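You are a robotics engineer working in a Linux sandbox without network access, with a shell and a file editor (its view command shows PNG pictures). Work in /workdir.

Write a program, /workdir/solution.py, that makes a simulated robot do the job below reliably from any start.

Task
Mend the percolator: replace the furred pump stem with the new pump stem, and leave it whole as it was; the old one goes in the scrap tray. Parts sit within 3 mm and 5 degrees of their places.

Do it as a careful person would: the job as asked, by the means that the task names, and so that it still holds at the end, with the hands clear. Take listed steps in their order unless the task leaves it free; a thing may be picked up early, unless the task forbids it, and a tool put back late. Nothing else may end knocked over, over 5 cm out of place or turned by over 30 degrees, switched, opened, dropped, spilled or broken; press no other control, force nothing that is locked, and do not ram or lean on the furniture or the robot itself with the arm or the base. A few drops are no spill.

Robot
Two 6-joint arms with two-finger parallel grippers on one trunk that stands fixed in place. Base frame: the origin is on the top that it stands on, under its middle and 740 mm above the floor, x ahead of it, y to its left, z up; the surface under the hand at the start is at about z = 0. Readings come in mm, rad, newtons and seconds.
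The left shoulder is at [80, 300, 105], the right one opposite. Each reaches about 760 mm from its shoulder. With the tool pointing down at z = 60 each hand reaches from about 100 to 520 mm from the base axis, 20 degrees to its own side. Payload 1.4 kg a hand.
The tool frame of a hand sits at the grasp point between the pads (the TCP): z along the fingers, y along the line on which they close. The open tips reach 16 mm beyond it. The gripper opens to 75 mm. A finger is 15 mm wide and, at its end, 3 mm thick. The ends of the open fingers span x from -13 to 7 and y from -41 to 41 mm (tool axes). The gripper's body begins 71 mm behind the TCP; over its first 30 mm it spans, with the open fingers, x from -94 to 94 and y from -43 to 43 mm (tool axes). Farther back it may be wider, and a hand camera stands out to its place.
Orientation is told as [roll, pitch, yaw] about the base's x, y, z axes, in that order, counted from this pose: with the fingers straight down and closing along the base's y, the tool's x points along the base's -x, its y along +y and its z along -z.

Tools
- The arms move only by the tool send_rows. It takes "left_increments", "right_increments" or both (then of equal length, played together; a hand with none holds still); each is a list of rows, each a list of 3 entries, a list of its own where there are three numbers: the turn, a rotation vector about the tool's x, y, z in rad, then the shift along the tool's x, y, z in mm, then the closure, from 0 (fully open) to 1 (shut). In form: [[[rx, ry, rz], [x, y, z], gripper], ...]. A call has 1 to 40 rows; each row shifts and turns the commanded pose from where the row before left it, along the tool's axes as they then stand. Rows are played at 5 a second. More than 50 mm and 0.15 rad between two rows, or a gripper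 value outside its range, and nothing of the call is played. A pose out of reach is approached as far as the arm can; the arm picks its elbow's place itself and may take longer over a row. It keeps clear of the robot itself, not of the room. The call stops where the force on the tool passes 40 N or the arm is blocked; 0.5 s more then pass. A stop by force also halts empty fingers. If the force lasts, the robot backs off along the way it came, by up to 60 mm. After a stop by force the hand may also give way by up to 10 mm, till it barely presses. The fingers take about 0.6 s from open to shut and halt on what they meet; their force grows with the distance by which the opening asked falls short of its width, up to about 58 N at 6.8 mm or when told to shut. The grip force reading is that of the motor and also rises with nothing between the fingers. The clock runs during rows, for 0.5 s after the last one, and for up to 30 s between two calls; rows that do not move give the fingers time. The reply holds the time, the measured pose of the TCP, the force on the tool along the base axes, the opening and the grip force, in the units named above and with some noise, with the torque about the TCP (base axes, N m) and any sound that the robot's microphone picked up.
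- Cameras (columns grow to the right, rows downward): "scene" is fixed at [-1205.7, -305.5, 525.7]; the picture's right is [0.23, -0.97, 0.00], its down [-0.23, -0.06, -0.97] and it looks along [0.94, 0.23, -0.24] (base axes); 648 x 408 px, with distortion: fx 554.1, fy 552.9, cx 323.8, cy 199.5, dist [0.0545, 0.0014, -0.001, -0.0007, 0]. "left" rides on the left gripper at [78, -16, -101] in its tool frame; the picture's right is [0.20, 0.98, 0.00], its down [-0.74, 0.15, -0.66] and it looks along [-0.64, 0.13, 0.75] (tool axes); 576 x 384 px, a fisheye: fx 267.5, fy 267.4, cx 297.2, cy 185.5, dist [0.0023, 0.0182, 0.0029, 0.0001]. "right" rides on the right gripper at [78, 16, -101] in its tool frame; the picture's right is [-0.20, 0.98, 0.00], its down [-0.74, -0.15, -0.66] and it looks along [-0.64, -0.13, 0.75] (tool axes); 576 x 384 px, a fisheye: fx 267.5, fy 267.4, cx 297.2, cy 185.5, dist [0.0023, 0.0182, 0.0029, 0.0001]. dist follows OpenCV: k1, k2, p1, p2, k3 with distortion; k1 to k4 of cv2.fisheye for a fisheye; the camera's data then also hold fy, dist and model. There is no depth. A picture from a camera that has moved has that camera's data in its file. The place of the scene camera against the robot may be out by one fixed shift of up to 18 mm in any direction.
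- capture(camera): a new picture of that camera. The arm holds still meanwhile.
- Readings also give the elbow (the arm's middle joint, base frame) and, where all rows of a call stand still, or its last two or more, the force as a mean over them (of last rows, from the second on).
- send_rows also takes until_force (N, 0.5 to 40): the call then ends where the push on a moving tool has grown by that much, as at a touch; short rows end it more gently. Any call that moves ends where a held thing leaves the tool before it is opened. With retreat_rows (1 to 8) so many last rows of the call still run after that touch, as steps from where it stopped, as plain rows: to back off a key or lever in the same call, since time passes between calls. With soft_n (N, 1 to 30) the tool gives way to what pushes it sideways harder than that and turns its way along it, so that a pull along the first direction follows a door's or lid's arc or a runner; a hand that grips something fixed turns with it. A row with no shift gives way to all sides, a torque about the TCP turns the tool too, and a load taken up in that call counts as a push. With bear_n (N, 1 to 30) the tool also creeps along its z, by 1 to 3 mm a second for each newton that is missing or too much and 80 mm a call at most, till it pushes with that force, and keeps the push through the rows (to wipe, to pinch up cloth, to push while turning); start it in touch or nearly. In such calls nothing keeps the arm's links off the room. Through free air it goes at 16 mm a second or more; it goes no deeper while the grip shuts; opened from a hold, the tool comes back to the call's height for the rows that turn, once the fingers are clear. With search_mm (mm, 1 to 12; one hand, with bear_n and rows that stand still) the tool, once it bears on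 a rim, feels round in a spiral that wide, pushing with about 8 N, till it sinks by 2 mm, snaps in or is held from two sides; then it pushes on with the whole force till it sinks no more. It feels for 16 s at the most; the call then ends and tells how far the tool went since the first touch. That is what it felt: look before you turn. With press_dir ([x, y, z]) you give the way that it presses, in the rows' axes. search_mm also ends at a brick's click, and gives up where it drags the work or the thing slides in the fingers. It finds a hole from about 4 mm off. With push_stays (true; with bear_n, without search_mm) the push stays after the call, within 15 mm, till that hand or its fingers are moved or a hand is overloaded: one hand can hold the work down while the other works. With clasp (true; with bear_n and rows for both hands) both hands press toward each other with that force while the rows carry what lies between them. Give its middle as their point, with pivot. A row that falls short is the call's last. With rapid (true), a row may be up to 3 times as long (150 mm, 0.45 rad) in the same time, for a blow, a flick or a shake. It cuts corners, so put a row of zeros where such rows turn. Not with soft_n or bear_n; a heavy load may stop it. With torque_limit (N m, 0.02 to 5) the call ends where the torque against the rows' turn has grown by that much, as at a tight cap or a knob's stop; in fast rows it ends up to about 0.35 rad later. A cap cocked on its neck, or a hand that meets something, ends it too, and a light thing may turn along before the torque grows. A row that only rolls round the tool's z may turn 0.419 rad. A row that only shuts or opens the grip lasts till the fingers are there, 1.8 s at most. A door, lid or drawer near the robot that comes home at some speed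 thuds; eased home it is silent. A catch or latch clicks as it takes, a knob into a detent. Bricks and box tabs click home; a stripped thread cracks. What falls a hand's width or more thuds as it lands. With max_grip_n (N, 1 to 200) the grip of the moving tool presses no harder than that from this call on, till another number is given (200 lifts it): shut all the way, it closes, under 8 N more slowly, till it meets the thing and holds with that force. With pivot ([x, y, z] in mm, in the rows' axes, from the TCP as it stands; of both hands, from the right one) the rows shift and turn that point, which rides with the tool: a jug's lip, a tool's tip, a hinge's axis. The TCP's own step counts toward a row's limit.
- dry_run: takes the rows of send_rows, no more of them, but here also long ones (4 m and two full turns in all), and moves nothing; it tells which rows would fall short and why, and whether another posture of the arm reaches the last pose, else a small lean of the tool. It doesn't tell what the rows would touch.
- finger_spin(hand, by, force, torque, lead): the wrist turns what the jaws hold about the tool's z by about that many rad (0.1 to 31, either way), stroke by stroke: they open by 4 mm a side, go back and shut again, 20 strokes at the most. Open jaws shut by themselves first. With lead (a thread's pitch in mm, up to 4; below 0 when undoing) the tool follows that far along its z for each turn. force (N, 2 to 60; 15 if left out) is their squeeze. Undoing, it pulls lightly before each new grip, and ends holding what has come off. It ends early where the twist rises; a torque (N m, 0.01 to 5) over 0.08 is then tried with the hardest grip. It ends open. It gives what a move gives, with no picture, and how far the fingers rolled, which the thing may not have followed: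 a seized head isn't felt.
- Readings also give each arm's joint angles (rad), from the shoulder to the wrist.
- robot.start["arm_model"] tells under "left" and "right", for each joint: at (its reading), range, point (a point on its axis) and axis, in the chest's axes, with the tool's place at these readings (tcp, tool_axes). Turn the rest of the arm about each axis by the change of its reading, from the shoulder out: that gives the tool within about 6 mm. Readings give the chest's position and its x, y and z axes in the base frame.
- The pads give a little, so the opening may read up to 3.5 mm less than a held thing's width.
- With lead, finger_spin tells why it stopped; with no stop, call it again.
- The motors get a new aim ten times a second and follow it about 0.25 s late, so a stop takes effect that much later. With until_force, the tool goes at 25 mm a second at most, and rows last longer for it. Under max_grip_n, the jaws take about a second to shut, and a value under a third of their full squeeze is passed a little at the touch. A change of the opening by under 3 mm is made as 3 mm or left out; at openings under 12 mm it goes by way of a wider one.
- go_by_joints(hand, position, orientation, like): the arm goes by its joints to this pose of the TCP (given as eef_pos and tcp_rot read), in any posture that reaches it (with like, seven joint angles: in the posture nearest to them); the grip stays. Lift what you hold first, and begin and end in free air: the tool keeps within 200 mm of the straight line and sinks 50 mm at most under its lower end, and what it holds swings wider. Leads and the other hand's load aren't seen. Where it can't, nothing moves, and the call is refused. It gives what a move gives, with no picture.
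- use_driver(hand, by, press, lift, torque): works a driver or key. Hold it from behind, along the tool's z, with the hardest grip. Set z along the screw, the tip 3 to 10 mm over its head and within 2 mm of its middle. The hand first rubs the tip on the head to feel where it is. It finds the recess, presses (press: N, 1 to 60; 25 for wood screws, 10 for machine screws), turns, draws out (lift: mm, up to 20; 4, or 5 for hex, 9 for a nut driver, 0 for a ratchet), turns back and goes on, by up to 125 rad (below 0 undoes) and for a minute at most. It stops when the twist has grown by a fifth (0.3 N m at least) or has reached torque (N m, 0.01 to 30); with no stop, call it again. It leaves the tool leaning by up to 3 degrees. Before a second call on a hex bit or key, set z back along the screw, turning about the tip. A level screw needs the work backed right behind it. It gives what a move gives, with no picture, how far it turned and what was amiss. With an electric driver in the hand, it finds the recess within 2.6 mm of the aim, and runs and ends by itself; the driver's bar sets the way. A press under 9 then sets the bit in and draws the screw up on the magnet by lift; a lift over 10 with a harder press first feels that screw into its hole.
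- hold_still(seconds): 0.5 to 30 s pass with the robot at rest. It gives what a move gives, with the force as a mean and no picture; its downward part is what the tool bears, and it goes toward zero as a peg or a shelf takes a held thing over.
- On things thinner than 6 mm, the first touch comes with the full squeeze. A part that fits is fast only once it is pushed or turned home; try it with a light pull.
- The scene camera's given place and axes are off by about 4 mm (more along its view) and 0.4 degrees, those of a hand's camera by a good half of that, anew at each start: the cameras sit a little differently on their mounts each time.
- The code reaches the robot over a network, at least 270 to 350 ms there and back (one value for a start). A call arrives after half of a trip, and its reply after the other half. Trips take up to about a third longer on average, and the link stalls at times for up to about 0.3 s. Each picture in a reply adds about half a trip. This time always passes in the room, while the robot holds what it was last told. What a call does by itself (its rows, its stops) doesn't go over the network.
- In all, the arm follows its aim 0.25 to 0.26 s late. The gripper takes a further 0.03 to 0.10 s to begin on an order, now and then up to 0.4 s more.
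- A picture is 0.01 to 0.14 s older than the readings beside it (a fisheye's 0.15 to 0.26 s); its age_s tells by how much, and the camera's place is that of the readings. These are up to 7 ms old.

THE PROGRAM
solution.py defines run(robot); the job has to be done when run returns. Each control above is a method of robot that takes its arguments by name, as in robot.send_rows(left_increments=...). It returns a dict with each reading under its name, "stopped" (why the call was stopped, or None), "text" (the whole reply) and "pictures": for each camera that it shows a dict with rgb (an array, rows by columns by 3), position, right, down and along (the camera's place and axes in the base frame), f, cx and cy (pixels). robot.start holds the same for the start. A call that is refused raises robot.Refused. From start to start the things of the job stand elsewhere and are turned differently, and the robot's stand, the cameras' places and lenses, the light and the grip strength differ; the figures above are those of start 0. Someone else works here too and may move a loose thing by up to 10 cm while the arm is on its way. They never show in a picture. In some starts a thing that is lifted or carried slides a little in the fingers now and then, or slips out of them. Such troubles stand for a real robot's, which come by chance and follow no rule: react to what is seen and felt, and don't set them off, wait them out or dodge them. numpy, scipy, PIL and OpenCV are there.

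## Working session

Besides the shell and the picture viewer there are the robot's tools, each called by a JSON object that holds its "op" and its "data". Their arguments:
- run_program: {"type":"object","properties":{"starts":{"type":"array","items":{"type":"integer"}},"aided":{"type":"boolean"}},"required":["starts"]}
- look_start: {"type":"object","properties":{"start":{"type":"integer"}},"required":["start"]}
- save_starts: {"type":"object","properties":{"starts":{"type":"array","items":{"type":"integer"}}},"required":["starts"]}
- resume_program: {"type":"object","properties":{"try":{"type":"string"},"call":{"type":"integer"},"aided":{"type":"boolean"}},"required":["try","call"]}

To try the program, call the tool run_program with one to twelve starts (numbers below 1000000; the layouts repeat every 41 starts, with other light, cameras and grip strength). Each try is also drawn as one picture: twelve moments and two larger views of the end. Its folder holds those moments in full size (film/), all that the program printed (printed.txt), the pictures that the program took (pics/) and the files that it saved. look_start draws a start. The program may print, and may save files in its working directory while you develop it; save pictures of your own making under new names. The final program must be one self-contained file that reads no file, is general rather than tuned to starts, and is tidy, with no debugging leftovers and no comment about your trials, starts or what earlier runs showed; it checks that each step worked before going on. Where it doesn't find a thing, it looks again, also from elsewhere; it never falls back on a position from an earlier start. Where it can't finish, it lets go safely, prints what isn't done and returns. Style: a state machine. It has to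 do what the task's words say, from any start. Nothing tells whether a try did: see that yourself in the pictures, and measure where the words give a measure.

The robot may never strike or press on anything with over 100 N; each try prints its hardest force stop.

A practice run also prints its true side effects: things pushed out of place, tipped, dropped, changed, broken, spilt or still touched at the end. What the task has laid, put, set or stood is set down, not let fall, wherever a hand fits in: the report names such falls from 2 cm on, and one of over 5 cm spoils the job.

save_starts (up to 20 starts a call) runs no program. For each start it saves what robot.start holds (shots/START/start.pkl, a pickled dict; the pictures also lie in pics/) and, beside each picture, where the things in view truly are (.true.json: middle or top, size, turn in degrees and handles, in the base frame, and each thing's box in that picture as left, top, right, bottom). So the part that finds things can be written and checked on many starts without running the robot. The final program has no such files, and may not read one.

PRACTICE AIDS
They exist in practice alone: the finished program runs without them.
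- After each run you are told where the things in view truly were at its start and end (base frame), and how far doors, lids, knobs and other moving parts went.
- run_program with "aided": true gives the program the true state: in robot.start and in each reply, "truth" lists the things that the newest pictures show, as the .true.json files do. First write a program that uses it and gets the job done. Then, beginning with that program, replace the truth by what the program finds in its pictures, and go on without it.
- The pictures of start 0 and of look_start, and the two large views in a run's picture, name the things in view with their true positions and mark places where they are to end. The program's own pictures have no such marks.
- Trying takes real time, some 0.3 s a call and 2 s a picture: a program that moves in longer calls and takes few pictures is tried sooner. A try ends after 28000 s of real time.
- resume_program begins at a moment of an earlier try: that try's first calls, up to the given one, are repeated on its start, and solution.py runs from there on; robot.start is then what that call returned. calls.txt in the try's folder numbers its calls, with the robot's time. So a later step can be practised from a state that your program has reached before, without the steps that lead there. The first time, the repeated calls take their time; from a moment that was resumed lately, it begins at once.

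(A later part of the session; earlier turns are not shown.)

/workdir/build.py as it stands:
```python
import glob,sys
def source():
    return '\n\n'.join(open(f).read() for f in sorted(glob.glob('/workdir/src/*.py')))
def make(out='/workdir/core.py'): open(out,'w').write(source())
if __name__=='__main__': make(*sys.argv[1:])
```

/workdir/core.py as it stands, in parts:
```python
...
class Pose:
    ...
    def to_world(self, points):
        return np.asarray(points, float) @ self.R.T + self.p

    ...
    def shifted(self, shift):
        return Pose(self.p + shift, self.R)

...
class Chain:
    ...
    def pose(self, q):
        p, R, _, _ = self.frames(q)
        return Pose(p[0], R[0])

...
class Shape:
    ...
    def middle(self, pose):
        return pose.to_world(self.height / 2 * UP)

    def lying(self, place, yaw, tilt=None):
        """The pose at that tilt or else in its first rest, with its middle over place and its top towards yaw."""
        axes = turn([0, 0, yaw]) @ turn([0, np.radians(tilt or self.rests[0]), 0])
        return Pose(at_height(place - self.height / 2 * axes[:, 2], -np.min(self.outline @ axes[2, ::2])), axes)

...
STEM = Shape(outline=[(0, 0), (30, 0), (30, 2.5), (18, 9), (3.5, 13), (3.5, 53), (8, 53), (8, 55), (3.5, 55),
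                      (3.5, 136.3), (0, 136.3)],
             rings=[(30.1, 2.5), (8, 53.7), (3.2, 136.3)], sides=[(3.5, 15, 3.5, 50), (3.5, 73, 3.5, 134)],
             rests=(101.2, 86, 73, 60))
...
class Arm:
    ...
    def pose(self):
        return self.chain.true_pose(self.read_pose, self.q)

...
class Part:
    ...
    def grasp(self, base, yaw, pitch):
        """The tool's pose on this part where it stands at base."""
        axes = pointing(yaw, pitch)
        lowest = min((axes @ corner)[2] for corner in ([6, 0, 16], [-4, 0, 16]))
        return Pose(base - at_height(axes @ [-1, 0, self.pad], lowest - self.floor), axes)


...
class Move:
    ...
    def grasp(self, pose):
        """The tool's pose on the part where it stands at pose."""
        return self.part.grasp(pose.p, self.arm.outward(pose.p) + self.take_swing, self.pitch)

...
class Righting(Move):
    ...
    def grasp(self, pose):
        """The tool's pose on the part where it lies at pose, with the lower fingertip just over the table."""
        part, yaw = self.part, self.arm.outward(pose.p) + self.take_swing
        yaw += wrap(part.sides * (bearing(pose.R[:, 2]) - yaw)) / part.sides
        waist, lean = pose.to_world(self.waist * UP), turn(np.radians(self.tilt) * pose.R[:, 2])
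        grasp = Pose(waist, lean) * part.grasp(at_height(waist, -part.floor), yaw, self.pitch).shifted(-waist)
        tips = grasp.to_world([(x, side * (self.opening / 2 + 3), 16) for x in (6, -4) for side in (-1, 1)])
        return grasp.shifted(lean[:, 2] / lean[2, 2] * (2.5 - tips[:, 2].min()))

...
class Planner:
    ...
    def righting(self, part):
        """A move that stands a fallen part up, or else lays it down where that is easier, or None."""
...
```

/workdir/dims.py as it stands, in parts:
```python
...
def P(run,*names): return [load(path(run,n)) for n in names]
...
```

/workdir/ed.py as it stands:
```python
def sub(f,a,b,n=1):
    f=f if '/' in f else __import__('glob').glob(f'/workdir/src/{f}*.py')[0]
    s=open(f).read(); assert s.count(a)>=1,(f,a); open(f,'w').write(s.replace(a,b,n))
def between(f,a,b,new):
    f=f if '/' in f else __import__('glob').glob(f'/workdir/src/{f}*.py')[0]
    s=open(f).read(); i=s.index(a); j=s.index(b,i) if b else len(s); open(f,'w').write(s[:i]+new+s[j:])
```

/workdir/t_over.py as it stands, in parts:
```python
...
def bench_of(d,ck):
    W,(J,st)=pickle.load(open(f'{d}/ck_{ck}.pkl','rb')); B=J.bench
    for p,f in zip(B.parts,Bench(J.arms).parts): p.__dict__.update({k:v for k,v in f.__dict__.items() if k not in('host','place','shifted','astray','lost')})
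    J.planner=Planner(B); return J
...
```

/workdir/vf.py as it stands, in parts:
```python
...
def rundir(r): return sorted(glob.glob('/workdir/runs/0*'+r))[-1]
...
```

```bash
cd /workdir && cat src/60_job.py | head -420
```

```text
WORK_AREA = (np.array([230.0, 0.0, 0.0]), 420.0)  # middle and reach
FAR_DROP = 1.8  # mm by which things look lower from afar than from near by
SIDE_LEAD = -0.4  # mm inward of its host's axis at which a held part is aimed
# Shifts of the aim (mm outward, sideways) from one try at a seat to the next.
NUDGES = [(0, 0), (-2.2, 0), (2.2, 0), (-4.4, 0), (-1.8, -2.8), (-1.8, 2.8), (1.8, -2.8), (1.8, 2.8), (4.4, 0)]


class Job:
    """The state machine: each state is a method that returns the next state."""

    MOST_TROUBLES = 14

    def __init__(self, robot):
        self.robot = robot
        self.arms = [Arm(robot, side) for side in ("left", "right")]
        self.bench = Bench(self.arms)
        self.planner = Planner(self.bench)
        self.pictures, self.clutter = [], {}
        self.move = None
        self.grip = None  # the held part's pose in the tool frame
        self.holder = None  # the arm that is at the pot's handle
        self.target = None  # where the held part's base is to end
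        self.threaded = np.zeros(3)  # how the spring's stem looked from the hand that took the spring off it
        self.correction = np.zeros(3)
        self.nudges = 0
        self.lid_failures = 0
        self.troubles = 0

    def run(self, state):
        while state is not None:
            try:
                state = state()
            except (Trouble, ValueError, self.robot.Refused) as trouble:
                print(f"{state.__name__}: {trouble}")
                self.troubles += 1
                if isinstance(trouble, Slipped) and self.grip is not None:
                    self.lose_part()
                if state == self.give_up:
                    break
                state = self.recover if self.troubles <= self.MOST_TROUBLES + 3 else self.give_up
        undone = self.bench.undone()
        print("Not done: " + "; ".join(undone) if undone else "The percolator is mended.")

    # Moving about

    def carries(self, arm):
        return self.grip is not None and arm is self.move.arm

    def space(self, arm, other_pose=None):
        """The room for an arm and what it holds."""
        if self.grip is not None:
            self.move.part.place = self.move.arm.pose * self.grip
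        if not self.carries(arm):
            return self.bench.space(arm, max(arm.width, 75 * (1 - arm.closure)), other_pose=other_pose)
        part = self.move.part
        held = self.grip.to_world(surface_points(part.shape.outline, 12.0))
        return self.bench.space(arm, arm.width, gone=self.bench.with_riders(part), held=held, other_pose=other_pose)

    def travel(self, arm, goal):
        """Takes an arm, and what it holds, to goal on a clear way."""
        route = self.space(arm).route(arm.aim, goal, self.bench.pot.pose.p if self.carries(arm) else None)
        if route is None:
            raise Hemmed(f"the {arm.side} arm has no clear way")
        stopped = arm.move(*route, step=30)["stopped"]
        if length(arm.pose.p - goal.p) > (25 if arm.aim is goal else 15):
            arm.aim = arm.pose
            raise (Trouble if stopped else Hemmed)(f"the {arm.side} arm didn't get through")
        arm.lag = arm.lag + 0.5 * (arm.aim.p - arm.pose.p)

    def park(self, arm):
        if arm is not self.holder and length(arm.aim.p - arm.rest.p) > 20:
            self.travel(arm, arm.rest)

    def holding_at(self, base):
        return self.move.holding(self.grip, base)

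    def footing(self):
        return self.move.part.footing(self.move.arm.pose * self.grip)

    def hover(self):
        """How far over its grasp the hand is clear of the part's stack."""
        part = self.move.part
        return max(self.bench.top(part.root) + 12 - part.pose.p[2] - part.floor, 30)

    def clearance(self):
        """How far over its seat the held part is clear of its host's stack."""
        move = self.move
        return self.bench.top(move.host.root) - move.end[2] + 14

    def shortfall(self):
        """How far over its seat the held part is."""
        return (self.move.arm.pose * self.grip).p[2] - self.target[2]

    def shut_on(self, part):
        """Shuts the fingers on a part; a little higher where they catch the collar that the spring rests on."""
        arm = self.move.arm
        threaded = part.shape is SPRING and part.host is not None
        play = 0.9 if threaded else 9 if part.shape is SPRING and part.fallen else 3
        arm.settle(arm.aim, 0.8)
        arm.grip(0, part.force)
        for _ in range(3):
            if threaded and arm.width - part.width >= play:
                arm.grip(part.opening)
                arm.settle(arm.aim.shifted(2.5 * UP), 0.8)
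                arm.grip(0, part.force)
        if not -3 < arm.width - part.width < play:
            part.missed()
            raise Trouble(f"the fingers closed to {arm.width:.0f} mm on the {part.name}")

    def let_go_of_pot(self):
        arm, self.holder = self.holder, None
        arm.grip(HANDLE_OPENING)
        arm.move(self.move.brace.shifted(-45 * self.move.brace.R[:, 2]), step=12)
        self.park(arm)

    # Looking

    def look(self, arm):
        picture = arm.look()
        if self.grip is not None:
            self.move.part.place = self.move.arm.pose * self.grip
        return picture

    def views(self, arm, point, pitch, sought=()):
        """Pictures of the parts sought at a point from one place after another, by this arm and then by the other."""
        for looker in (arm, self.bench.other(arm)):
            if looker is self.holder:
                continue
            self.park(self.bench.other(looker))
            if not self.carries(looker):
                looker.closure = 0.0
            held = self.bench.with_riders(self.move.part) if self.carries(looker) else []
            used = []
            for pose in view_poses(self.space(looker), point, pitch, self.bench.screens([*sought, *held])):
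                if len(used) < 3 and all(length(pose.p - place) > 70 for place in used):
                    used.append(pose.p)
                    try:
                        self.travel(looker, pose)
                    except Hemmed:
                        continue
                    yield self.look(looker)

    def look_across(self, arm, pose, sideways):
        """Two pictures from either side of a pose and a little behind it; they tell how far off a thing is."""
        level = unit(np.cross(pose.R[:, 1], UP))
        space, pictures = self.space(arm), []
        for side in np.array([-1, 1]) * (1 if np.cross(level, pose.p - arm.aim.p)[2] > 0 else -1):
            choices = [pose.shifted(side * share * sideways * np.cross(UP, level) - back * level)
                       for share in (1, 0.7, 0.4, 0) for back in (35, 15, -5)]
            ease = np.minimum(space.ease([[choice] for choice in choices]), 8)
            self.travel(arm, choices[np.argmax(ease)])
            pictures.append(self.look(arm))
        return pictures

    def mark_of(self, part):
        """What shows best where a part is: the lid on a closed pot, else the lowest part of its stack."""
        bench = self.bench
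        return bench.lid if part.root is bench.pot and bench.lid.host is bench.pot else part.root

    def follow(self, part, pictures, reach=130):
        """Seeks a part's stack round its last place and notes where it is. Tells whether it was found."""
        bench, root, mark = self.bench, part.root, self.mark_of(part)
        if root.fallen or root is bench.spring:
            pose = bench.sight(root, root.shape.middle(root.place), reach, pictures[-1])
            if pose is not None and length(root.shape.middle(pose) - root.shape.middle(root.place)) > 8:
                root.place = pose
            return pose is not None
        rise = 0 if mark is root else mark.seat
        floor = TRAY_FLOOR * bench.in_tray(root)
        pose, share, _ = search_standing(mark.shape, [floor + rise], root.place.p, reach, pictures,
                                         bench.screens(bench.with_riders(root)), bench.taken(root), lean=0.02)
        moved = length(pose.p[:2] - root.place.p[:2]) > 15
        if share < FOUND + 0.1 * moved:
            return False
        root.place = upright(pose.p - rise * UP)
        if moved and root is bench.pot:
            self.follow_handle(pictures, 60)
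        return True

    def follow_handle(self, pictures, degrees):
        bench = self.bench
        found, dark = find_handle(bench.pot.place, pictures, bench.handle_bearing + np.radians(span(degrees, 1)))
        if dark > 0.5:
            bench.handle_bearing = found

    def find(self, arm, part):
        """Looks for a part's stack until a picture shows it. Returns that picture."""
        bench, mark, pictures = self.bench, self.mark_of(part), []
        point = mark.shape.middle(mark.pose) if mark.fallen else mark.pose.p + mark.shape.rings[0, 1] * UP
        for picture in self.views(arm, point, part.pitch, bench.with_riders(part.root)):
            if self.follow(part, [picture]):
                return picture
            pictures.append(picture)
        if part.root is bench.pot and pictures and self.follow(part, pictures, 300):
            return best_views(mark.shape, mark.pose, pictures, (), 1)[0]
        part.root.lost = part.root is not bench.pot
        raise Trouble(f"the {part.name} isn't to be seen")

    def seen_twice(self, part, picture):
        """The pose in which this picture and one from elsewhere both show a lost part, or None."""
        pose = self.bench.sight(part, picture.camera.p, 450, picture)
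        if pose is None:
            return None
        middle = part.shape.middle(pose)
        views = self.views(picture.arm, middle, 20, self.bench.with_riders(part))
        for other in itertools.islice((view for view in views if length(view.camera.p - picture.camera.p) > 50), 2):
            pose = self.bench.sight(part, middle, 30, other)
            if pose is not None:
                before, middle = middle, part.shape.middle(pose)
                if length(middle - before) < 12:
                    return pose
        return None

    def find_tray(self, arm):
        """Sees that the tray is in its place, or else where it is now. Tells whether it was in its place."""
        bench, pictures = self.bench, []
        for picture in self.views(arm, bench.tray.p, 30):
            if tray_shows(bench.tray, picture, bench.screens()):
                return True
            pictures.append(picture)
            pose, red = find_tray(bench.tray.p, 130, pictures, bench.screens())
            if len(pictures) > 1 and red > 0.8:
                bench.tray = pose
                return False
        raise Trouble("the tray isn't to be seen")

    def measure(self, part, pictures):
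        """Fits a part that is about where it was thought to be; a thin one gets its height from its host."""
        screens = self.bench.screens([part])
        lean = 0.02 if len(pictures) > 1 else 0.003
        if part.host is not None and part.shape.radius < 40:
            guess = self.measure(part.host, pictures) * upright(part.seat * UP)
            if part.shape is SPRING:
                return guess
            pose, share = fit_standing(part.shape, guess, pictures, screens, 20 if part.astray else 3, 0, lean)
            return pose if share > FOUND else guess
        if part.fallen and part.shape is STEM:
            pose, share = fit_lying(STEM, part.place, pictures, screens)
            return pose if share > FOUND else part.place
        if part.fallen or part.shape is SPRING:
            pose = self.bench.sight(part, part.shape.middle(part.place), 30, pictures[-1])
            if pose is None:
                raise Moved(f"the {part.name} isn't where it was")
            part.place = pose if len(pictures) == 1 else fit_spring(SPRING.middle(pose), pictures, screens)[0]
            return part.place
        pose, share = fit_standing(part.shape, part.pose, pictures, screens, lean=lean)
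        if share < FOUND + 0.1:
            self.follow(part, pictures, 30)
            pose, share = fit_standing(part.shape, part.pose, pictures, screens, lean=0.03)
        if share < FOUND:
            raise Moved(f"the {part.name} isn't where it was")
        if part.host is None:
            part.place = upright(pose.p)
        return pose

    def check_grip(self, picture):
        """Notes how the held part sits in the fingers."""
        arm, part = self.move.arm, self.move.part
        if arm.width < part.width - 4:
            raise Slipped(f"the {part.name} isn't in the hand")
        if part.shape is not SPRING:
            pivot = picture.tool.to_world([0, 0, part.pad])
            pose, share = fit_held(part.shape, picture.tool * self.grip, picture, pivot)
            if share > FOUND:
                self.grip = picture.tool.inverse() * pose
        part.place = picture.tool * self.grip

    def off_stem(self, stem):
        """How far the held spring looks to be from a stem's collar, outward and sideways."""
        picture = self.look(self.move.arm)
        pose, _ = fit_standing(STEM, stem.pose, [picture], (), 10, 5, 0.03)
        apart = (picture.tool * self.grip).p - pose.to_world(self.move.part.seat * UP)
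        return at_height(turn([0, 0, -bearing(picture.tool.R[:, 2])]) @ apart, 0)

    def lose_part(self):
        """Notes where a part that slipped may have landed: back on its old host, on a new one or anywhere."""
        bench, move = self.bench, self.move
        part, base = move.part, self.footing()
        host, mouth = (bench.pot, 30) if part.shape is STEM else (move.host, 12)
        if part.host is None and host is not None and length((base - host.pose.p)[:2]) < mouth:
            part.host = host
        for rider in bench.with_riders(part):
            rider.place, rider.astray = upright(at_height(base, 0)), rider.host is not None
        self.grip, part.lost = None, part.host is None

    # States

    def survey(self):
        """Each arm looks round from above, which also shows how its joints differ from their readings."""
        for arm in self.arms:
            arm.move(Pose(at_height(arm.pose.p - [25, 0, 0], 165), pointing(0, 15)), arm.posed(*SURVEY_VIEWS[0]))
            pictures = []
            for change in (0, (8, 0, 15, 5, 0, 0)):
                for view in SURVEY_VIEWS:
                    arm.move(arm.posed(*np.add(view, change)), step=35)
                    pictures.append(arm.look())
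                features = track_features(pictures)
                arm.mount, error = calibrate(arm.chain, arm.read_mount, pictures, features)
                if error < SOUND_ERROR:
                    break
            for picture in pictures:
                arm.locate(picture)
            self.pictures += pictures
            self.clutter[arm] = feature_cloud(pictures, features) - arm.chain.shift
            arm.aim = arm.pose
            arm.move(*[arm.posed(angle, 220, 220, 22) for angle in (20, -10, -35)], arm.rest, step=35)
        return self.level

    def level(self):
        """Lets the arms agree with each other, and with the heights at which the lid and the new stem stand."""
        own = [[picture for picture in self.pictures if picture.arm is arm] for arm in self.arms]
        errors, screens = [], []
        for shape, z in ((LID, self.bench.lid.seat), (STEM, 0)):
            pose, share, _ = max((search_standing(shape, [z, z - 8, z + 8], *WORK_AREA, pictures, screens, screens)
                                  for pictures in own), key=lambda find: find[2])
            if share > FOUND:
                pose = upright(at_height(pose.p, z))
                errors.append([sighting_error(shape, pose, pictures, screens) for pictures in own])
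                screens = [(POT, upright(at_height(pose.p, 0)))]
        apart = [left - right for left, right in errors if left is not None and right is not None]
        for i, arm in enumerate(self.arms):
            heights = [pair[i][2] for pair in errors if pair[i] is not None]
            arm.chain.shift = arm.chain.shift + at_height((i - 0.5) * np.mean(apart or [np.zeros(3)], axis=0),
                                                          -np.mean(heights or [0]) - FAR_DROP)
            arm.aim = arm.pose
            for picture in own[i]:
                arm.locate(picture)
        return self.locate

    def locate(self):
        """Finds the pot, the new stem and the tray in the pictures so far."""
        bench, pictures = self.bench, self.pictures
        pose, share, _ = search_standing(LID, [bench.lid.seat], *WORK_AREA, pictures)
        if share < FOUND:
            return self.look_round
        bench.pot.place = upright(at_height(pose.p, 0))
        bench.handle_bearing, dark = find_handle(bench.pot.place, pictures, np.radians(np.arange(0, 360, 2)))
        screens = bench.screens([bench.new])
        pose, share, _ = search_standing(STEM, [0], *WORK_AREA, pictures, screens, [(POT, bench.pot.place)])
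        tray, red = find_tray(*WORK_AREA, pictures, screens)
        if share < FOUND or dark < 0.4 or red < 0.7:
            return self.look_round
        bench.new.place, bench.tray = upright(at_height(pose.p, 0)), tray
        bench.map_table(pictures, np.concatenate([cloud + arm.chain.shift for arm, cloud in self.clutter.items()]))
        self.pictures = []
        return self.choose

    def look_round(self):
        """Takes more pictures, from other places than before."""
        self.troubles += 4
        if self.troubles > self.MOST_TROUBLES:
            raise Trouble("the pot, the new stem or the tray isn't to be seen")
        self.pictures = self.pictures if self.troubles <= 4 else []
        for arm in self.arms:
            angles = np.arange(-25, 90, 25) + self.troubles
            for angle in angles:
                arm.move(arm.posed(angle, 160 + 4 * self.troubles, 200, 12 + self.troubles / 2), step=35)
                self.pictures.append(arm.look())
            arm.move(*[arm.posed(angle, 200, 215, 20) for angle in angles[::-1]], arm.rest, step=35)
        return self.level

    def choose(self):
        if self.troubles > self.MOST_TROUBLES:
            return self.finish
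        if any(part.lost for part in self.bench.parts):
            return self.seek
        self.planner.least_ease = max(6 - self.troubles, 1)
        self.move = self.planner.next_move()
        if self.move is None:
            return self.finish
        self.troubles += self.move.rights
        return self.approach if self.move.brace is None else self.reach_handle

    def seek(self):
        """Looks over the table for a lost part, first where it is likeliest to be."""
        bench = self.bench
        part = next(part for part in bench.parts[::-1] if part.lost)
        riders, centre = bench.with_riders(part), at_height((part.place or part.pose).p, 0)
        chart = Chart(centre, 450, 8.0)
        chance = bench.open_table(chart, part) * np.exp(-np.linalg.norm(chart.points - centre, axis=-1) / 110)
        for _ in range(14):
            point = chart.peaks(chance * spread_over(chance, np.hypot(*chart.stencil(70)) < 70), 1, 0)[0]
            chance[np.linalg.norm(chart.points - point, axis=-1) < 50] *= 0.3
            arm = min(self.arms, key=lambda arm: length(point - arm.base))
            for picture in itertools.islice(self.views(arm, point, 20, riders), 1):
                pose = self.seen_twice(part, picture)
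                if pose is not None:
                    part.place, part.host, part.lost, part.astray = pose, None, False, False
                    return self.choose
                chance[ndimage.binary_erosion(in_view(chart.points, picture, bench.screens(riders)), iterations=2)
                       & (np.linalg.norm(chart.points - picture.camera.p, axis=-1) < 450)] *= 0.1
        self.troubles += 4
        part.lost = part.host is None
        raise Trouble(f"the {part.name} isn't to be found")

    def reach_handle(self):
        """The other hand goes to the pot's handle, since the lid is a push fit."""
        bench, move = self.bench, self.move
        arm, before = bench.other(move.arm), bench.pot.place.p
        picture = self.find(arm, bench.lid)
        if length(bench.pot.place.p - before) > 15:
            return self.choose
        self.follow_handle([picture], 16)
        move.brace = self.planner.handle_grasp(arm, move.grasp(bench.lid.pose))
        self.park(move.arm)
        arm.closure = 1 - HANDLE_OPENING / 75
        self.travel(arm, move.brace.shifted(-45 * move.brace.R[:, 2]))
        shifts = span(20, 1)[:, None] * move.brace.R[:, 1]
        weights, dark = darkest(bench.bar_middles(HANDLE[5:10]) + shifts[:, None], [arm.look()], bench.pot.place)
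        if dark > 0.5:
            move.brace = move.brace.shifted(weights @ shifts)
        arm.settle(move.brace.shifted(-45 * move.brace.R[:, 2]), 1.5)
        self.holder = arm
        return self.take_handle

    def take_handle(self):
        bench, move, arm = self.bench, self.move, self.holder
        before = bench.pot.place.p
        self.find(move.arm, bench.lid)
        if length(bench.pot.place.p - before) > 18:
```

```bash
cd /workdir && cat src/26_parts.py && sed -n 1,120p src/50_bench.py
```

```text
POT = Shape(outline=[(0, 0), (57, 0), (52.3, 124), (49.2, 124), (53, 4), (0, 4)], rings=[(52.4, 122.4), (49.2, 124)])
LID = Shape(outline=[(0, 0), (49, 0), (49, 6), (53.7, 6), (53.7, 7), (35, 15), (14, 20), (14.5, 40), (11, 46), (0, 47)],
            rings=[(53.7, 7), (11.1, 45.3)], sides=[(14.3, 22, 14.5, 38)],
            under=[(53.7, 6.3), (44.7, 0)], rests=(138, 180))
SPREADER = Shape(outline=[(0, 0), (43.2, 0), (43.2, 1), (10.2, 6), (10.2, 14.2), (0, 14.2)],
                 rings=[(43.2, 1), (10.1, 14), (3.9, 14)], sides=[(10.1, 8, 10.1, 13.5)],
                 under=[(43.2, 0), (3.9, 0)], rests=(180,))
BASKET = Shape(outline=[(0, 0), (43.1, 0), (43.1, 38.2), (42.1, 39.2), (40.3, 39.2), (40.3, 2.7), (6.8, 2.7),
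                        (6.8, 38.7), (0, 39)],
               rings=[(43.1, 38.4), (40.1, 39), (6.9, 38.7), (3.8, 39), (43.1, 1), (40.1, 2.7)],
               sides=[(6.8, 8, 6.8, 37), (43.1, 4, 43.1, 36)])
STEM = Shape(outline=[(0, 0), (30, 0), (30, 2.5), (18, 9), (3.5, 13), (3.5, 53), (8, 53), (8, 55), (3.5, 55),
                      (3.5, 136.3), (0, 136.3)],
             rings=[(30.1, 2.5), (8, 53.7), (3.2, 136.3)], sides=[(3.5, 15, 3.5, 50), (3.5, 73, 3.5, 134)],
             rests=(101.2, 86, 73, 60))
SPRING = Shape(outline=[(0, 0), (6.8, 0), (6.8, 16), (0, 16)],
               rings=[(6.5, 15.5), (6.5, 0.5)], sides=[(7, 1, 7, 15)], rests=(90,))

# Middle lines of the pot's handle and spout (mm from its axis towards the handle, height).
HANDLE = np.array([(66, 112), (76, 112), (87, 112), (94, 107), (98, 101), (98, 90), (97, 80), (96, 70), (96, 59),
                   (95, 48), (91, 42), (85, 37), (76, 35), (67, 34)], float)
SPOUT = np.linspace((-58, 65), (-87, 118), 8)
BEAD = Shape(outline=[(0, -8), (8, -8), (8, 8), (0, 8)], rings=[])  # a short piece of either
TRAY_SIZE = (200.0, 110.0, 28.0)
TRAY_FLOOR = 4.0
HANDLE_OPENING = 44.0
class Part:
    """A thing of the job, how the fingers take it, and where it was last seen.

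    width: the fingers' opening on it; floor: how high over its base their tips come;
    pad: how far beyond the TCP its axis crosses the fingers; seat: how high over its host's base it belongs;
    lead: how far outward of its host's axis it is aimed; waists: how far from its base it may be taken when it lies;
    rim, slope: how thick a flat part's rim is, and by how many degrees its top rises from there.
    """

    def __init__(self, name, shape, width=0.0, floor=0.0, pad=0.0, force=0.0, pitch=30.0, seat=0.0, lead=0.0,
                 waists=(), rim=0.0, slope=0.0):
        self.name, self.shape, self.seat, self.lead = name, shape, seat, lead
        self.width, self.floor, self.pad, self.force, self.pitch = width, floor, pad, force, pitch
        self.waists, self.rim, self.slope = waists, rim, slope
        self.opening = width + 24
        self.sides = 12 if shape is SPRING else 2  # from how many the hand can come when it lies
        self.surface = surface_points(shape.outline)
        self.host = None
        self.place = None
        self.shifted = False  # it was moved only to have it handier
        self.astray = False  # it may not be quite in its seat or place
        self.lost = False
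        self.correction = np.zeros(3)  # what a failed try has taught about the aim at its seat

    @property
    def pose(self):
        return self.place if self.host is None else self.host.pose * upright(self.seat * UP)

    @property
    def fallen(self):
        return self.host is None and 45 < lean_of(self.place.R[:, 2]) <= (135 if self.shape is SPRING else 180)

    @property
    def hosts(self):
        return [] if self.host is None else [self.host, *self.host.hosts]

    @property
    def root(self):
        return [self, *self.hosts][-1]

    def missed(self):
        """Notes that it wasn't met in its place; after the second time it counts as lost."""
        self.lost, self.astray, self.waists = self.astray, True, self.waists[::-1]

    def footing(self, pose):
        """The point under its base that is as low as its lowest."""
        return at_height(pose.p, pose.to_world(self.surface)[:, 2].min())

    def grasp(self, base, yaw, pitch):
        """The tool's pose on this part where it stands at base."""
        axes = pointing(yaw, pitch)
        lowest = min((axes @ corner)[2] for corner in ([6, 0, 16], [-4, 0, 16]))
        return Pose(base - at_height(axes @ [-1, 0, self.pad], lowest - self.floor), axes)


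class Bench:
    """What is known of the things on the table, and the room between them."""

    def __init__(self, arms):
        self.arms = arms
        self.pot = Part("pot", POT)
        self.lid = Part("lid", LID, width=28.8, floor=24, pad=7, force=40, pitch=25, seat=119, lead=0.2,
                        rim=7, slope=18)
        self.spreader = Part("spreader plate", SPREADER, width=19.8, floor=3.5, pad=6, force=25, seat=111, lead=-0.3,
                             rim=1, slope=4)
        self.basket = Part("basket", BASKET, width=12.6, floor=22, pad=8, force=30, seat=71, lead=0.1)
        self.spring = Part("spring", SPRING, width=13.0, floor=4, pad=11, force=15, pitch=35, seat=55, lead=1.6,
                           waists=(8,))
        self.old, self.new = (Part(name, STEM, width=6.0, floor=106, pad=4, force=35, seat=4, lead=0.3,
                                   waists=(71, 29, 104)) for name in ("furred stem", "new stem"))
        self.parts = [self.pot, self.lid, self.spreader, self.basket, self.spring, self.old, self.new]
        self.lid.host = self.old.host = self.pot
        self.spreader.host = self.basket.host = self.spring.host = self.old
        self.assembly = [(self.spring, self.new), (self.new, self.pot), (self.basket, self.new),
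                         (self.spreader, self.new), (self.lid, self.pot)]
        self.handle_bearing = 0.0
        self.tray = None
        self.fixtures = np.concatenate([surface_points(POLE, 10.0)] + [
            box_points(upright(arm.base - [20, 0, 0]), BASE_PLATE) for arm in arms])
        self.chart = Chart([200, 0], 750, 8.0)
        self.free_radius = None

    def other(self, arm):
        return self.arms[self.arms[0] is arm]

    def with_riders(self, part):
        return [other for other in self.parts if other is part or part in other.hosts]

    def known(self, without=()):
        return [part for part in self.parts if part not in without and part.root.place is not None]

    def screens(self, without=()):
        return [(part.shape, part.pose) for part in self.known(without)]

    def top(self, part, without=()):
        """The height of a part with all that sits on it."""
        return max(rider.pose.p[2] + rider.shape.height for rider in self.with_riders(part) if rider not in without)

    def in_tray(self, part):
        off = np.abs(self.tray.to_local(part.pose.p)[:2])
        return part.host is None and np.all(off < np.array(TRAY_SIZE[:2]) / 2 - 25)

    def waiting(self):
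        """The parts that have yet to go into their seats, each with its host."""
        return [(part, host) for part, host in self.assembly if part.host is not host or part.astray]

    def undone(self):
        lines = [f"the {part.name} isn't seated on the {host.name}" for part, host in self.waiting()]
        return lines + ["the furred stem isn't in the scrap tray"] * (not self.in_tray(self.old))

    def bar_middles(self, line):
        """Points along the middle of the pot's handle or spout."""
        return self.pot.pose.p + line[:, :1] * heading(self.handle_bearing) + line[:, 1:] * UP

    def bar_points(self, line):
        return (self.bar_middles(line)[:, None] + 7.5 * np.vstack([np.eye(3), -np.eye(3)])).reshape(-1, 3)

    def points(self, parts, handle=True):
        clouds = [np.zeros((0, 3))] + [part.pose.to_world(part.surface) for part in parts]
        if self.pot in parts:
```

```bash
cd /workdir && sed -n 420,705p src/60_job.py
```

```text
        if length(bench.pot.place.p - before) > 18:
            raise Moved("the pot isn't where it was")
        if arm.feel(move.brace, 6, 8) > 10:
            raise Trouble("the hand met something at the handle")
        arm.settle(arm.aim, 1.5)
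        arm.grip(0, 30)
        if not 10 < arm.width < 26:
            raise Trouble("the hand missed the handle")
        return self.grasp

    def approach(self):
        """Sees that the part is still in its place."""
        part = self.move.part
        before = part.pose.p
        self.find(self.move.arm, part)
        if length(part.pose.p - before) > 25 or part.fallen != self.move.fallen:
            return self.choose
        return self.pinch if isinstance(self.move, Flip) else self.grasp

    def grasp(self):
        move = self.move
        arm, part = move.arm, move.part
        self.park(self.bench.other(arm))
        arm.closure = 0.0
        if move.rights:
            arm.grip(part.opening)
        over = move.grasp(part.pose).shifted(self.hover() * UP)
        if part.shape is SPRING and not move.rights:
            pictures = self.look_across(arm, over.shifted(10 * UP), 50)
        else:
            self.travel(arm, over)
            pictures = [arm.look()]
        try:
            pose = self.measure(part, pictures)
        except Moved:
            part.missed()
            raise
        if part.fallen != move.fallen:
            raise Moved(f"the {part.name} isn't as it looked")
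        grasp = move.grasp(pose)
        arm.closure = 1 - part.opening / 75
        arm.settle(grasp.shifted(self.hover() * UP), 1.5)
        if arm.feel(grasp, 5, 6) > (7 if move.rights else 3):
            raise Trouble(f"the hand met something at the {part.name}")
        self.shut_on(part)
        self.grip = arm.pose.inverse() * (pose if part.fallen else upright(pose.p))
        self.grip.p[1] = 0
        if part.shape is SPRING:
            self.threaded = np.zeros(3) if part.host is None else self.off_stem(part.host)
        return self.lift

    def lift(self):
        bench, arm, part = self.bench, self.move.arm, self.move.part
        start, rise = arm.aim, self.planner.lift(part, part.pose.p, part.host)
        if arm.feel(start.shifted(rise * UP), 25 if part is bench.lid else 8, 6) > 5:
            arm.feel(start, 5, 4)
            self.grip = None
            raise Trouble(f"the {part.name} doesn't come off")
        part.host, part.astray = None, False
        self.check_grip(arm.look())
        if self.holder is not None:
            self.let_go_of_pot()
        self.nudges, self.correction = 0, part.correction
        return self.set_down if self.move.host is None else self.align

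    def set_down(self):
        bench, move = self.bench, self.move
        arm = move.arm
        if move.spot[2] > 0 and not self.find_tray(arm):
            move.spot = at_height(bench.tray.p, TRAY_FLOOR)
        self.park(bench.other(arm))
        self.travel(arm, self.holding_at(move.spot + 45 * UP))
        self.check_grip(arm.look())
        arm.move(self.holding_at(move.spot + 16 * UP), step=12)
        short = arm.feel(self.holding_at(move.spot - 22 * UP), 4, 3, slack=30)
        if short >= 30:
            self.check_grip(arm.look())
        if not move.rights and (not short or self.footing()[2] > move.spot[2] + 10):
            bench.block(move.spot)
            raise Trouble(f"the {move.part.name} didn't meet the table")
        return self.release

    def pinch(self):
        """Takes a flat part that lies on its back by its rim, and lifts it."""
        move = self.move
        arm, part = move.arm, move.part
        self.park(self.bench.other(arm))
        arm.closure = 1 - move.opening / 75
        self.travel(arm, move.grasp(part.pose, -30).shifted(20 * UP))
        before = part.pose
        pose = self.measure(part, [arm.look()])
        if pose.angle_to(before) > 0.3:
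            raise Moved(f"the {part.name} isn't as it looked")
        arm.settle(move.grasp(pose, -20), 1.0)
        for depth in (-5, move.DEPTH):
            if arm.feel(move.grasp(pose, depth), 5, 4) > 5:
                raise Trouble(f"the hand met something at the {part.name}")
        arm.grip(0, 25)
        arm.move(arm.aim.shifted(90 * UP), step=5)
        if arm.width < 1:
            part.missed()
            raise Trouble(f"the fingers missed the rim of the {part.name}")
        self.grip = move.grip
        return self.turn_over

    def turn_over(self):
        """Stands the pinched part on its far edge, base down, and lets the near edge down on one finger."""
        move = self.move
        arm, part = move.arm, move.part
        self.travel(arm, self.holding_at(move.spot + 35 * UP))
        arm.feel(self.holding_at(move.spot - 6 * UP), 4, 4)
        self.grip, part.place = None, upright(move.spot)
        arm.grip(move.opening)
        for pose in move.leaving():
            arm.feel(pose, 5, 4)
        return self.check

    def align(self):
        """Holds the part over its host, and measures both in the same pictures."""
        bench, move = self.bench, self.move
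        arm, part, host = move.arm, move.part, move.host
        top = bench.top(host.root)
        self.park(bench.other(arm))
        over = self.holding_at(at_height(host.pose.p, top + (15 if part.shape is STEM else 27)))
        pictures = self.look_across(arm, over, part.shape.radius + 43)
        self.check_grip(pictures[-1])
        try:
            pose = self.measure(host, pictures)
        except Moved:
            return self.find_host
        if host.shape is STEM:
            self.target = pose.to_world(STEM.height * UP) + (part.seat - STEM.height) * UP
        else:
            self.target = at_height(pose.to_world(POT.height * UP), pose.p[2] + part.seat)
        return self.seat

    def find_host(self):
        """The host has been moved: looks for it, and plans the rest of the move anew."""
        move = self.move
        self.troubles += 1
        if self.troubles > self.MOST_TROUBLES:
            raise Trouble(f"the {move.host.name} can't be made out")
        self.find(self.bench.other(move.arm), move.host)
        self.move = self.planner.again(move)
        return self.set_down if self.move.host is None else self.align

    def seat(self):
        """Lowers the part by feel."""
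        bench, move = self.bench, self.move
        arm, part = move.arm, move.part
        nudge = np.add(NUDGES[self.nudges], (part.lead, SIDE_LEAD)) * [1, arm.inward]
        target = self.target + self.correction + turn([0, 0, arm.outward(self.target) + move.give_swing]) @ [*nudge, 0]
        clear = self.clearance()
        entry = 12 if part.shape is STEM else clear - 9
        arm.settle(self.holding_at(target + clear * UP), 1.0, step=10)
        arm.heard = ""
        if not arm.feel(self.holding_at(target + entry * UP), 5, 8 if part.shape is STEM else 4):
            arm.settle(arm.aim, 0.5)
            arm.feel(self.holding_at(target - 8 * UP), 3, 2, slack=12)
        if 5.5 <= self.shortfall() < 22:
            self.check_grip(arm.look())
        short = self.shortfall()
        if part is bench.lid and (short < 7 or "snap" in arm.heard):
            return self.press_lid
        if part is bench.spring and short < SPRING.height:
            miss = self.off_stem(move.host) - self.threaded
            if length(miss) < 7:
                return self.release
            self.correction = self.correction - 5 * turn([0, 0, bearing(arm.aim.R[:, 2])]) @ unit(miss)
        elif -6.5 < short < 5.5:
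            return self.release
        return self.back_off

    def back_off(self):
        """Lifts a part that is blocked, for another try."""
        arm = self.move.arm
        self.nudges += 1
        arm.move(arm.aim.shifted((self.clearance() - self.shortfall()) * UP), step=6)
        if self.nudges == len(NUDGES):
            raise Trouble(f"the {self.move.part.name} doesn't go on")
        return self.align

    def press_lid(self):
        """Pushes the lid till it is heard to snap home.

        A lid that cocks leans the way it has to go. If a level one fails twice, the stem under it is seated anew.
        """
        arm, lid = self.move.arm, self.bench.lid
        touch = arm.pose
        for force in (22, 31):
            if "snap" not in arm.heard:
                arm.feel(touch.shifted(-0.8 * force * UP), force, 2, slack=30)
            arm.move(arm.pose.shifted(1.5 * UP), step=8)
            if "snap" in arm.heard:
                return self.release
            self.check_grip(arm.look())
            if lean_of(lid.place.R[:, 2]) > 2.5:
                self.correction = self.correction + 3 * unit(at_height(lid.place.R[:, 2], 0))
                return self.back_off
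        self.troubles += 2
        self.lid_failures += 1
        lid.astray = True
        self.bench.new.astray = self.lid_failures % 2 == 0
        return self.release

    def release(self):
        move = self.move
        arm, part = move.arm, move.part
        part.place, part.host = arm.pose * self.grip, move.host
        if not part.fallen:
            part.place = upright(self.footing())
        self.grip = None
        arm.grip(part.opening)
        if part.shape is SPRING and part.host is not None:
            arm.grip(0, part.force)
            if arm.width < part.width - 3:
                part.astray = part.lost = True
            arm.grip(part.opening)
        arm.move(arm.aim.shifted(max(self.bench.top(part.root) + 29 - arm.aim.p[2], 30) * UP), step=10)
        return self.check

    def check(self):
        """Sees that the part is where it was put."""
        arm, part = self.move.arm, self.move.part
        picture = self.find(arm, part)
        if part.host is None or part.shape is SPRING:
            return self.choose
        pose, share = fit_standing(part.shape, part.pose, [picture], self.bench.screens([part]), 4, 4, 0.05)
        if share < 0.3 or length(pose.p - part.pose.p) > 8:
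            part.astray = True
            raise Trouble(f"the {part.name} isn't in its seat")
        return self.check_lean if part.shape is BASKET else self.choose

    def check_lean(self):
        """Sees by the basket that the stem is down in the well of the pot's floor; on its rim it leans towards it."""
        bench, arm = self.bench, self.move.arm
        stem, basket = bench.new, bench.basket
        pictures = self.look_across(arm, arm.aim, 60)
        pot, _ = fit_standing(POT, bench.pot.pose, pictures, bench.screens([bench.pot]), lean=0.05)
        seat = pot * upright((stem.seat + basket.seat) * UP)
        pose, share = fit_leaning(BASKET, seat, pictures, bench.screens([basket]))
        axis = pose.R[:, 2] @ seat.R
        if share > FOUND and lean_of(axis) > 2.5:
            stem.astray, stem.correction = True, stem.correction + 3 * unit(at_height(axis, 0))
            raise Trouble(f"the {stem.name} leans in the pot")
        return self.choose

    def recover(self):
        """Gets the hands clear; a part that is still held is put aside."""
        move = self.move
        if move is None:
            return self.choose if self.bench.tray else self.locate
        arm = move.arm
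        self.planner.snags.append(move.grasp(move.part.pose) if self.grip is None else self.holding_at(move.end))
        if self.grip is None and arm.closure > 1 - move.opening / 75:
            arm.grip(move.opening)
        if self.holder is not None:
            self.let_go_of_pot()
        if arm.aim.p[2] < 170:
            arm.feel(Pose(at_height(arm.aim.p, 175), arm.aim.R), 10, 10)
        if self.grip is None:
            return self.choose
        if not move.rights:
            self.move = self.planner.aside(move.part, [arm], [arm], move)
        return self.turn_over if isinstance(move, Flip) else self.set_down

    def give_up(self):
        """Lowers what is held till it rests, lets go and lifts the hands."""
        for arm in self.arms:
            if self.carries(arm):
                arm.feel(arm.pose.shifted(-(self.footing()[2] + 10) * UP), 4, 5)
            if self.carries(arm) or arm is self.holder:
                arm.grip(arm.width + 24)
            if arm.pose.p[2] < 170:
                arm.feel(Pose(at_height(arm.pose.p, 175), arm.aim.R), 10, 10)
        return None

    def finish(self):
        for arm in self.arms:
            self.park(arm)
        return None


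def run(robot):
    job = Job(robot)
    job.run(job.survey)
```

```bash
cd /workdir && sed -n 120,227p src/50_bench.py && cat t_sh.py && cat t_prop.py
```

```text
        if self.pot in parts:
            clouds += [self.bar_points(SPOUT)] + [self.bar_points(HANDLE)] * handle
        return np.concatenate(clouds)

    def obstacles(self, without=(), handle=True):
        clouds = [self.fixtures, self.points(self.known(without), handle)]
        return np.concatenate(clouds + ([box_points(self.tray, TRAY_SIZE)] if self.tray else []))

    def space(self, arm, width=75.0, near=(), gone=(), held=None, other_pose=None):
        """The room for an arm, whose fingers may touch the parts near; the parts gone are out of the way."""
        other = self.other(arm)
        near = [part for part in near if part not in gone]
        obstacles = self.obstacles([*near, *gone])
        return Space(arm, width, other, other_pose or other.aim, obstacles, self.points(near), held)

    def map_table(self, pictures, cloud):
        """Notes where the table is bare. Where it isn't, all is taken to be as tall as the features near by."""
        bare = bare_table(self.chart, pictures, self.screens())
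        bare |= ~ndimage.binary_opening(~bare, np.ones((3, 3)))
        self.free_radius = ndimage.distance_transform_edt(bare) * self.chart.cell
        known = self.obstacles()
        cloud = cloud[(cloud[:, 2] > 12) & (cloud[:, 2] < 300) & (cKDTree(known).query(cloud)[0] > 25)]
        cells = self.chart.points[::2, ::2][~bare[::2, ::2]]
        clouds = [self.fixtures, cloud]
        for cell in cells[cKDTree(known[:, :2]).query(cells[:, :2])[0] > 35]:
            apart = np.linalg.norm(cloud[:, :2] - cell[:2], axis=1)
            if np.sum(apart < 130) >= 4:
                top = np.percentile(cloud[apart < 220, 2], 95) + 45
                clouds.append(cell + np.arange(top, 0, -22)[:, None] * UP)
        self.fixtures = np.concatenate(clouds)

    def free_spots(self, part, arm):
        """Places on the table in easy reach of the arm, where the part is in the way of nothing."""
        spots = np.array([arm.spot(angle, radius, 0) for angle in range(-60, 91, 8) for radius in (275, 310, 345, 380)])
        room = self.free_radius[self.chart.cell_of(spots)] - 10
        lanes = [other.pose.p + back * unit(arm.base - other.pose.p)
                 for other in self.known([part]) if other.host is None for back in range(0, 171, 10)]
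        room = np.minimum(room, cKDTree(np.array(lanes)[:, :2]).query(spots[:, :2])[0] - 35)
        room = np.minimum(room, cKDTree(self.obstacles(self.with_riders(part))[:, :2]).query(spots[:, :2])[0] - 15)
        for other in self.known([part]):
            if other.fallen:
                room = np.minimum(room, np.linalg.norm(spots - other.pose.p, axis=1) - 170)
        return spots[room > part.shape.radius + 20]

    def open_table(self, chart, part):
        """Which cells of a chart are bare table, save for this part."""
        obstacles = cKDTree(self.obstacles(self.with_riders(part))[:, :2])
        gaps = obstacles.query(chart.points[..., :2], distance_upper_bound=9)[0]
        return (self.free_radius[self.chart.cell_of(chart.points)] > 0) & (gaps > 8)

    def taken(self, part):
        """Shapes and poses of the other things that stand on the table."""
        return [(other.shape, other.pose) for other in self.known([part])
                if other.host is None and other.pose.p[2] < 15]

    def sight(self, part, centre, reach, picture):
        """The pose in which a picture shows a part standing or lying on the table near centre, or None."""
        screens, finds = self.screens(self.with_riders(part)), []
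        if part.shape is not SPRING:
            found = search_standing(part.shape, [0], centre, reach, [picture], screens, self.taken(part), 0.02)
            finds.append(found[:2])
        chart = Chart(centre, reach + 80, 3.0)
        free = self.open_table(chart, part) & (np.linalg.norm(chart.points - at_height(centre, 0), axis=-1) < reach)
        screens += [(BEAD, upright(middle)) for middle in self.bar_middles(np.vstack([HANDLE, SPOUT]))]
        if part.shape is STEM:
            props = cKDTree(self.obstacles(self.with_riders(part)))
            for tilt in STEM.rests:
                pose, share = search_toppled(chart, free, picture, screens, tilt)
                if not STEM.propped(pose) or props.query(pose.to_world(part.surface))[0].min() < 12:
                    finds.append((pose, share))
        elif part.shape is SPRING:
            finds.append(search_spring(chart, free, picture, screens))
        elif part.rim:
            finds.append(search_overturned(part.shape, chart, free, picture, screens))
        finds = [(share * len(visible_edges(part.shape, pose, picture, screens)[0]), pose)
                 for pose, share in finds if share > FOUND + 0.05]
        return max(finds, key=lambda find: find[0], default=(0, None))[1]

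    def block(self, spot):
        """Notes that something unseen is in the way at a spot on the table."""
        self.fixtures = np.concatenate([self.fixtures, surface_points([(20, 0), (20, 20)], 10.0) + spot])


def view_poses(space, point, near_pitch, screens):
    """Poses above all things from which the camera of the space's arm shows the point, the best first."""
    arm, poses, costs = space.arm, [], []
    for pitch, z, swing, ahead in itertools.product(range(0, 61, 10), (185, 215, 245), (0, -30, 30, -60, 60),
                                                    (18, 11, 25)):
        yaw = arm.outward(point) + np.radians(swing)
        eye = pointing(yaw, pitch) @ arm.mount.p
        rise = z + eye[2] - point[2]
        if z > point[2] + 50:
            away = rise * np.tan(np.radians(pitch + ahead))
            poses.append(Pose(at_height(point - away * heading(yaw) - eye, z), pointing(yaw, pitch)))
            costs.append(0.04 * np.hypot(away, rise) + 0.1 * abs(swing) + 0.1 * abs(pitch - near_pitch)
                         + 1.5 * abs(ahead - 18) + 0.3 * max(point[2] + 75 - z, 0))
    ease = space.ease([[pose] for pose in poses])
    around = point + 25 * np.array([heading(angle) for angle in np.arange(6) * np.pi / 3])
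    screened = []
    for i in np.argsort(costs - ease):
        eye = (poses[i] * arm.mount).p
        if ease[i] > 8:
            hidden = max([shape.hides(at.to_local(around), at.to_local(eye)).sum() for shape, at in screens], default=0)
            if hidden < 2:
                yield poses[i]
            else:
                screened.append((hidden, len(screened), poses[i]))
    yield from (pose for _, _, pose in sorted(screened))
"""t_sh.py RUN ck part n : fallen parts near the pot"""
from t_over import *
J=bench_of(rundir(sys.argv[1]),sys.argv[2]); B=J.bench; P=J.planner; part=getattr(B,sys.argv[3]); rng=np.random.default_rng(1)
show=lambda m:'%s pitch %d give %d waist %d tilt %d'%(m.arm.side,m.pitch,m.give_pitch,m.waist,m.tilt)
B.new.waists=B.old.waists=Bench(J.arms).new.waists
for a in J.arms: a.aim=a.rest
if int(sys.argv[4])==0:
    t=time.time(); m=P.righting(part); print(time.time()-t,m and show(m)); sys.exit()
for p in B.parts:
    if p.fallen and p is not part: p.place=upright(np.array([500,200,0.]))
part.host=None; R=P.flipping if part.rim else P.righting
for i in range(int(sys.argv[4])):
    while True:
        ang=rng.uniform(-np.pi,np.pi); d=rng.uniform(60,170); yaw=rng.uniform(-np.pi,np.pi)
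        part.place=part.shape.lying(B.pot.pose.p+d*heading(ang),yaw)
        g=cKDTree(B.obstacles([part])).query(part.pose.to_world(part.surface))[0].min()
        if 3.5<g<40 and np.hypot(*(part.pose.to_world(part.surface)-B.pot.pose.p)[:,:2].T).min()>58: break
    t=time.time(); r=R(part); s='ang %.0f d %.0f gap %.0f yaw %.0f '%(np.degrees(ang),d,g,np.degrees(yaw))+('RIGHT' if r else '-')
    if r and not part.rim: s+=' '+show(r)
    print(s,'%.0fs'%(time.time()-t),flush=True)
"""t_prop.py RUN ck part key first last"""
from t_over import *
d=rundir(sys.argv[1]); J=bench_of(d,sys.argv[2]); B=J.bench; part=getattr(B,sys.argv[3]); O=[];L=[]
_st=core.search_toppled
def st(*a):
    r=_st(*a); print('    ',a[-1],(STEM.middle(r[0])-c).round(),'q %.2f tilt %.0f yaw %.0f n %d'%(r[1],lean_of(r[0].R[:,2]),np.degrees(bearing(r[0].R[:,2])),len(visible_edges(STEM,r[0],a[2],a[3])[0]))) if r[1]>0.3 else 0; return r
core.search_toppled=st
for n in range(int(sys.argv[5]),int(sys.argv[6])):
    if not os.path.exists(f'{d}/p/{n}.pkl'): continue
    p=load(f'{d}/p/{n}.pkl'); t=[t for k,t in p.T.items() if sys.argv[4] in k][0]; c=np.array(t['centre'],float)
    t0=time.time(); pose=B.sight(part,p.camera.p,450,p)
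    print(n,'view' if in_view(c[None],p,B.screens([part]))[0] else '-   ','true tilt',t['tilt'],None if pose is None else ((STEM.middle(pose)-c).round(),round(lean_of(pose.R[:,2]))),'%.0fs'%(time.time()-t0),flush=True)
    if pose is not None: O.append(draw(p,[(part.shape,pose)],3,130));L.append(str(n))
if O: montage(O[:12],f'v/m{sys.argv[5]}.png',4,1,L[:12])
```

```bash
cd /workdir && cat > e_tmp.py <<'EOF'
from ed import *
sub('55','''"""The tool's pose on the part where it lies at pose, with the lower fingertip just over the table."""''','''"""The tool's pose on the part where it lies at pose, with the fingertips well round it but off the table."""''')
sub('55','''return grasp.shifted(lean[:, 2] / lean[2, 2] * (2.5 - tips[:, 2].min()))''','''return grasp.shifted(lean[:, 2] / lean[2, 2] * (max(waist[2] - 21, 2.5) - tips[:, 2].min()))''')
EOF
python e_tmp.py && python build.py core.py && cat > t_pp.py <<'EOF'
from t_over import *
d=rundir('81_start270'); J=bench_of(d,'295'); B=J.bench; P=J.planner; part=B.old
show=lambda m:'%s pitch %d give %d waist %d tilt %d'%(m.arm.side,m.pitch,m.give_pitch,m.waist,m.tilt)
for a in J.arms: a.aim=a.rest
print('pot',B.pot.pose.p, np.degrees(B.handle_bearing), [(p.name,p.host and p.host.name,p.lost) for p in B.parts])
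part.host=None; part.lost=False
part.place=STEM.lying(np.array([343,144,0.]),np.radians(153),65)
print(part.place.p, STEM.middle(part.place), part.place.to_world([0,0,136]))
t=time.time(); m=P.righting(part); print(time.time()-t,m and show(m))
EOF
python t_pp.py
```

```text
pot [254.5 126.9   0.6] -125.0877074839351 [('pot', None, False), ('lid', 'pot', False), ('spreader plate', 'new stem', False), ('basket', 'new stem', False), ('spring', 'new stem', False), ('furred stem', None, True), ('new stem', 'pot', False)]
[398.  116.   27.2] [343. 144.  56.] [288.2 171.9  84.7]
0.9424278736114502 left pitch 5 give -35 waist 71 tilt 35
```

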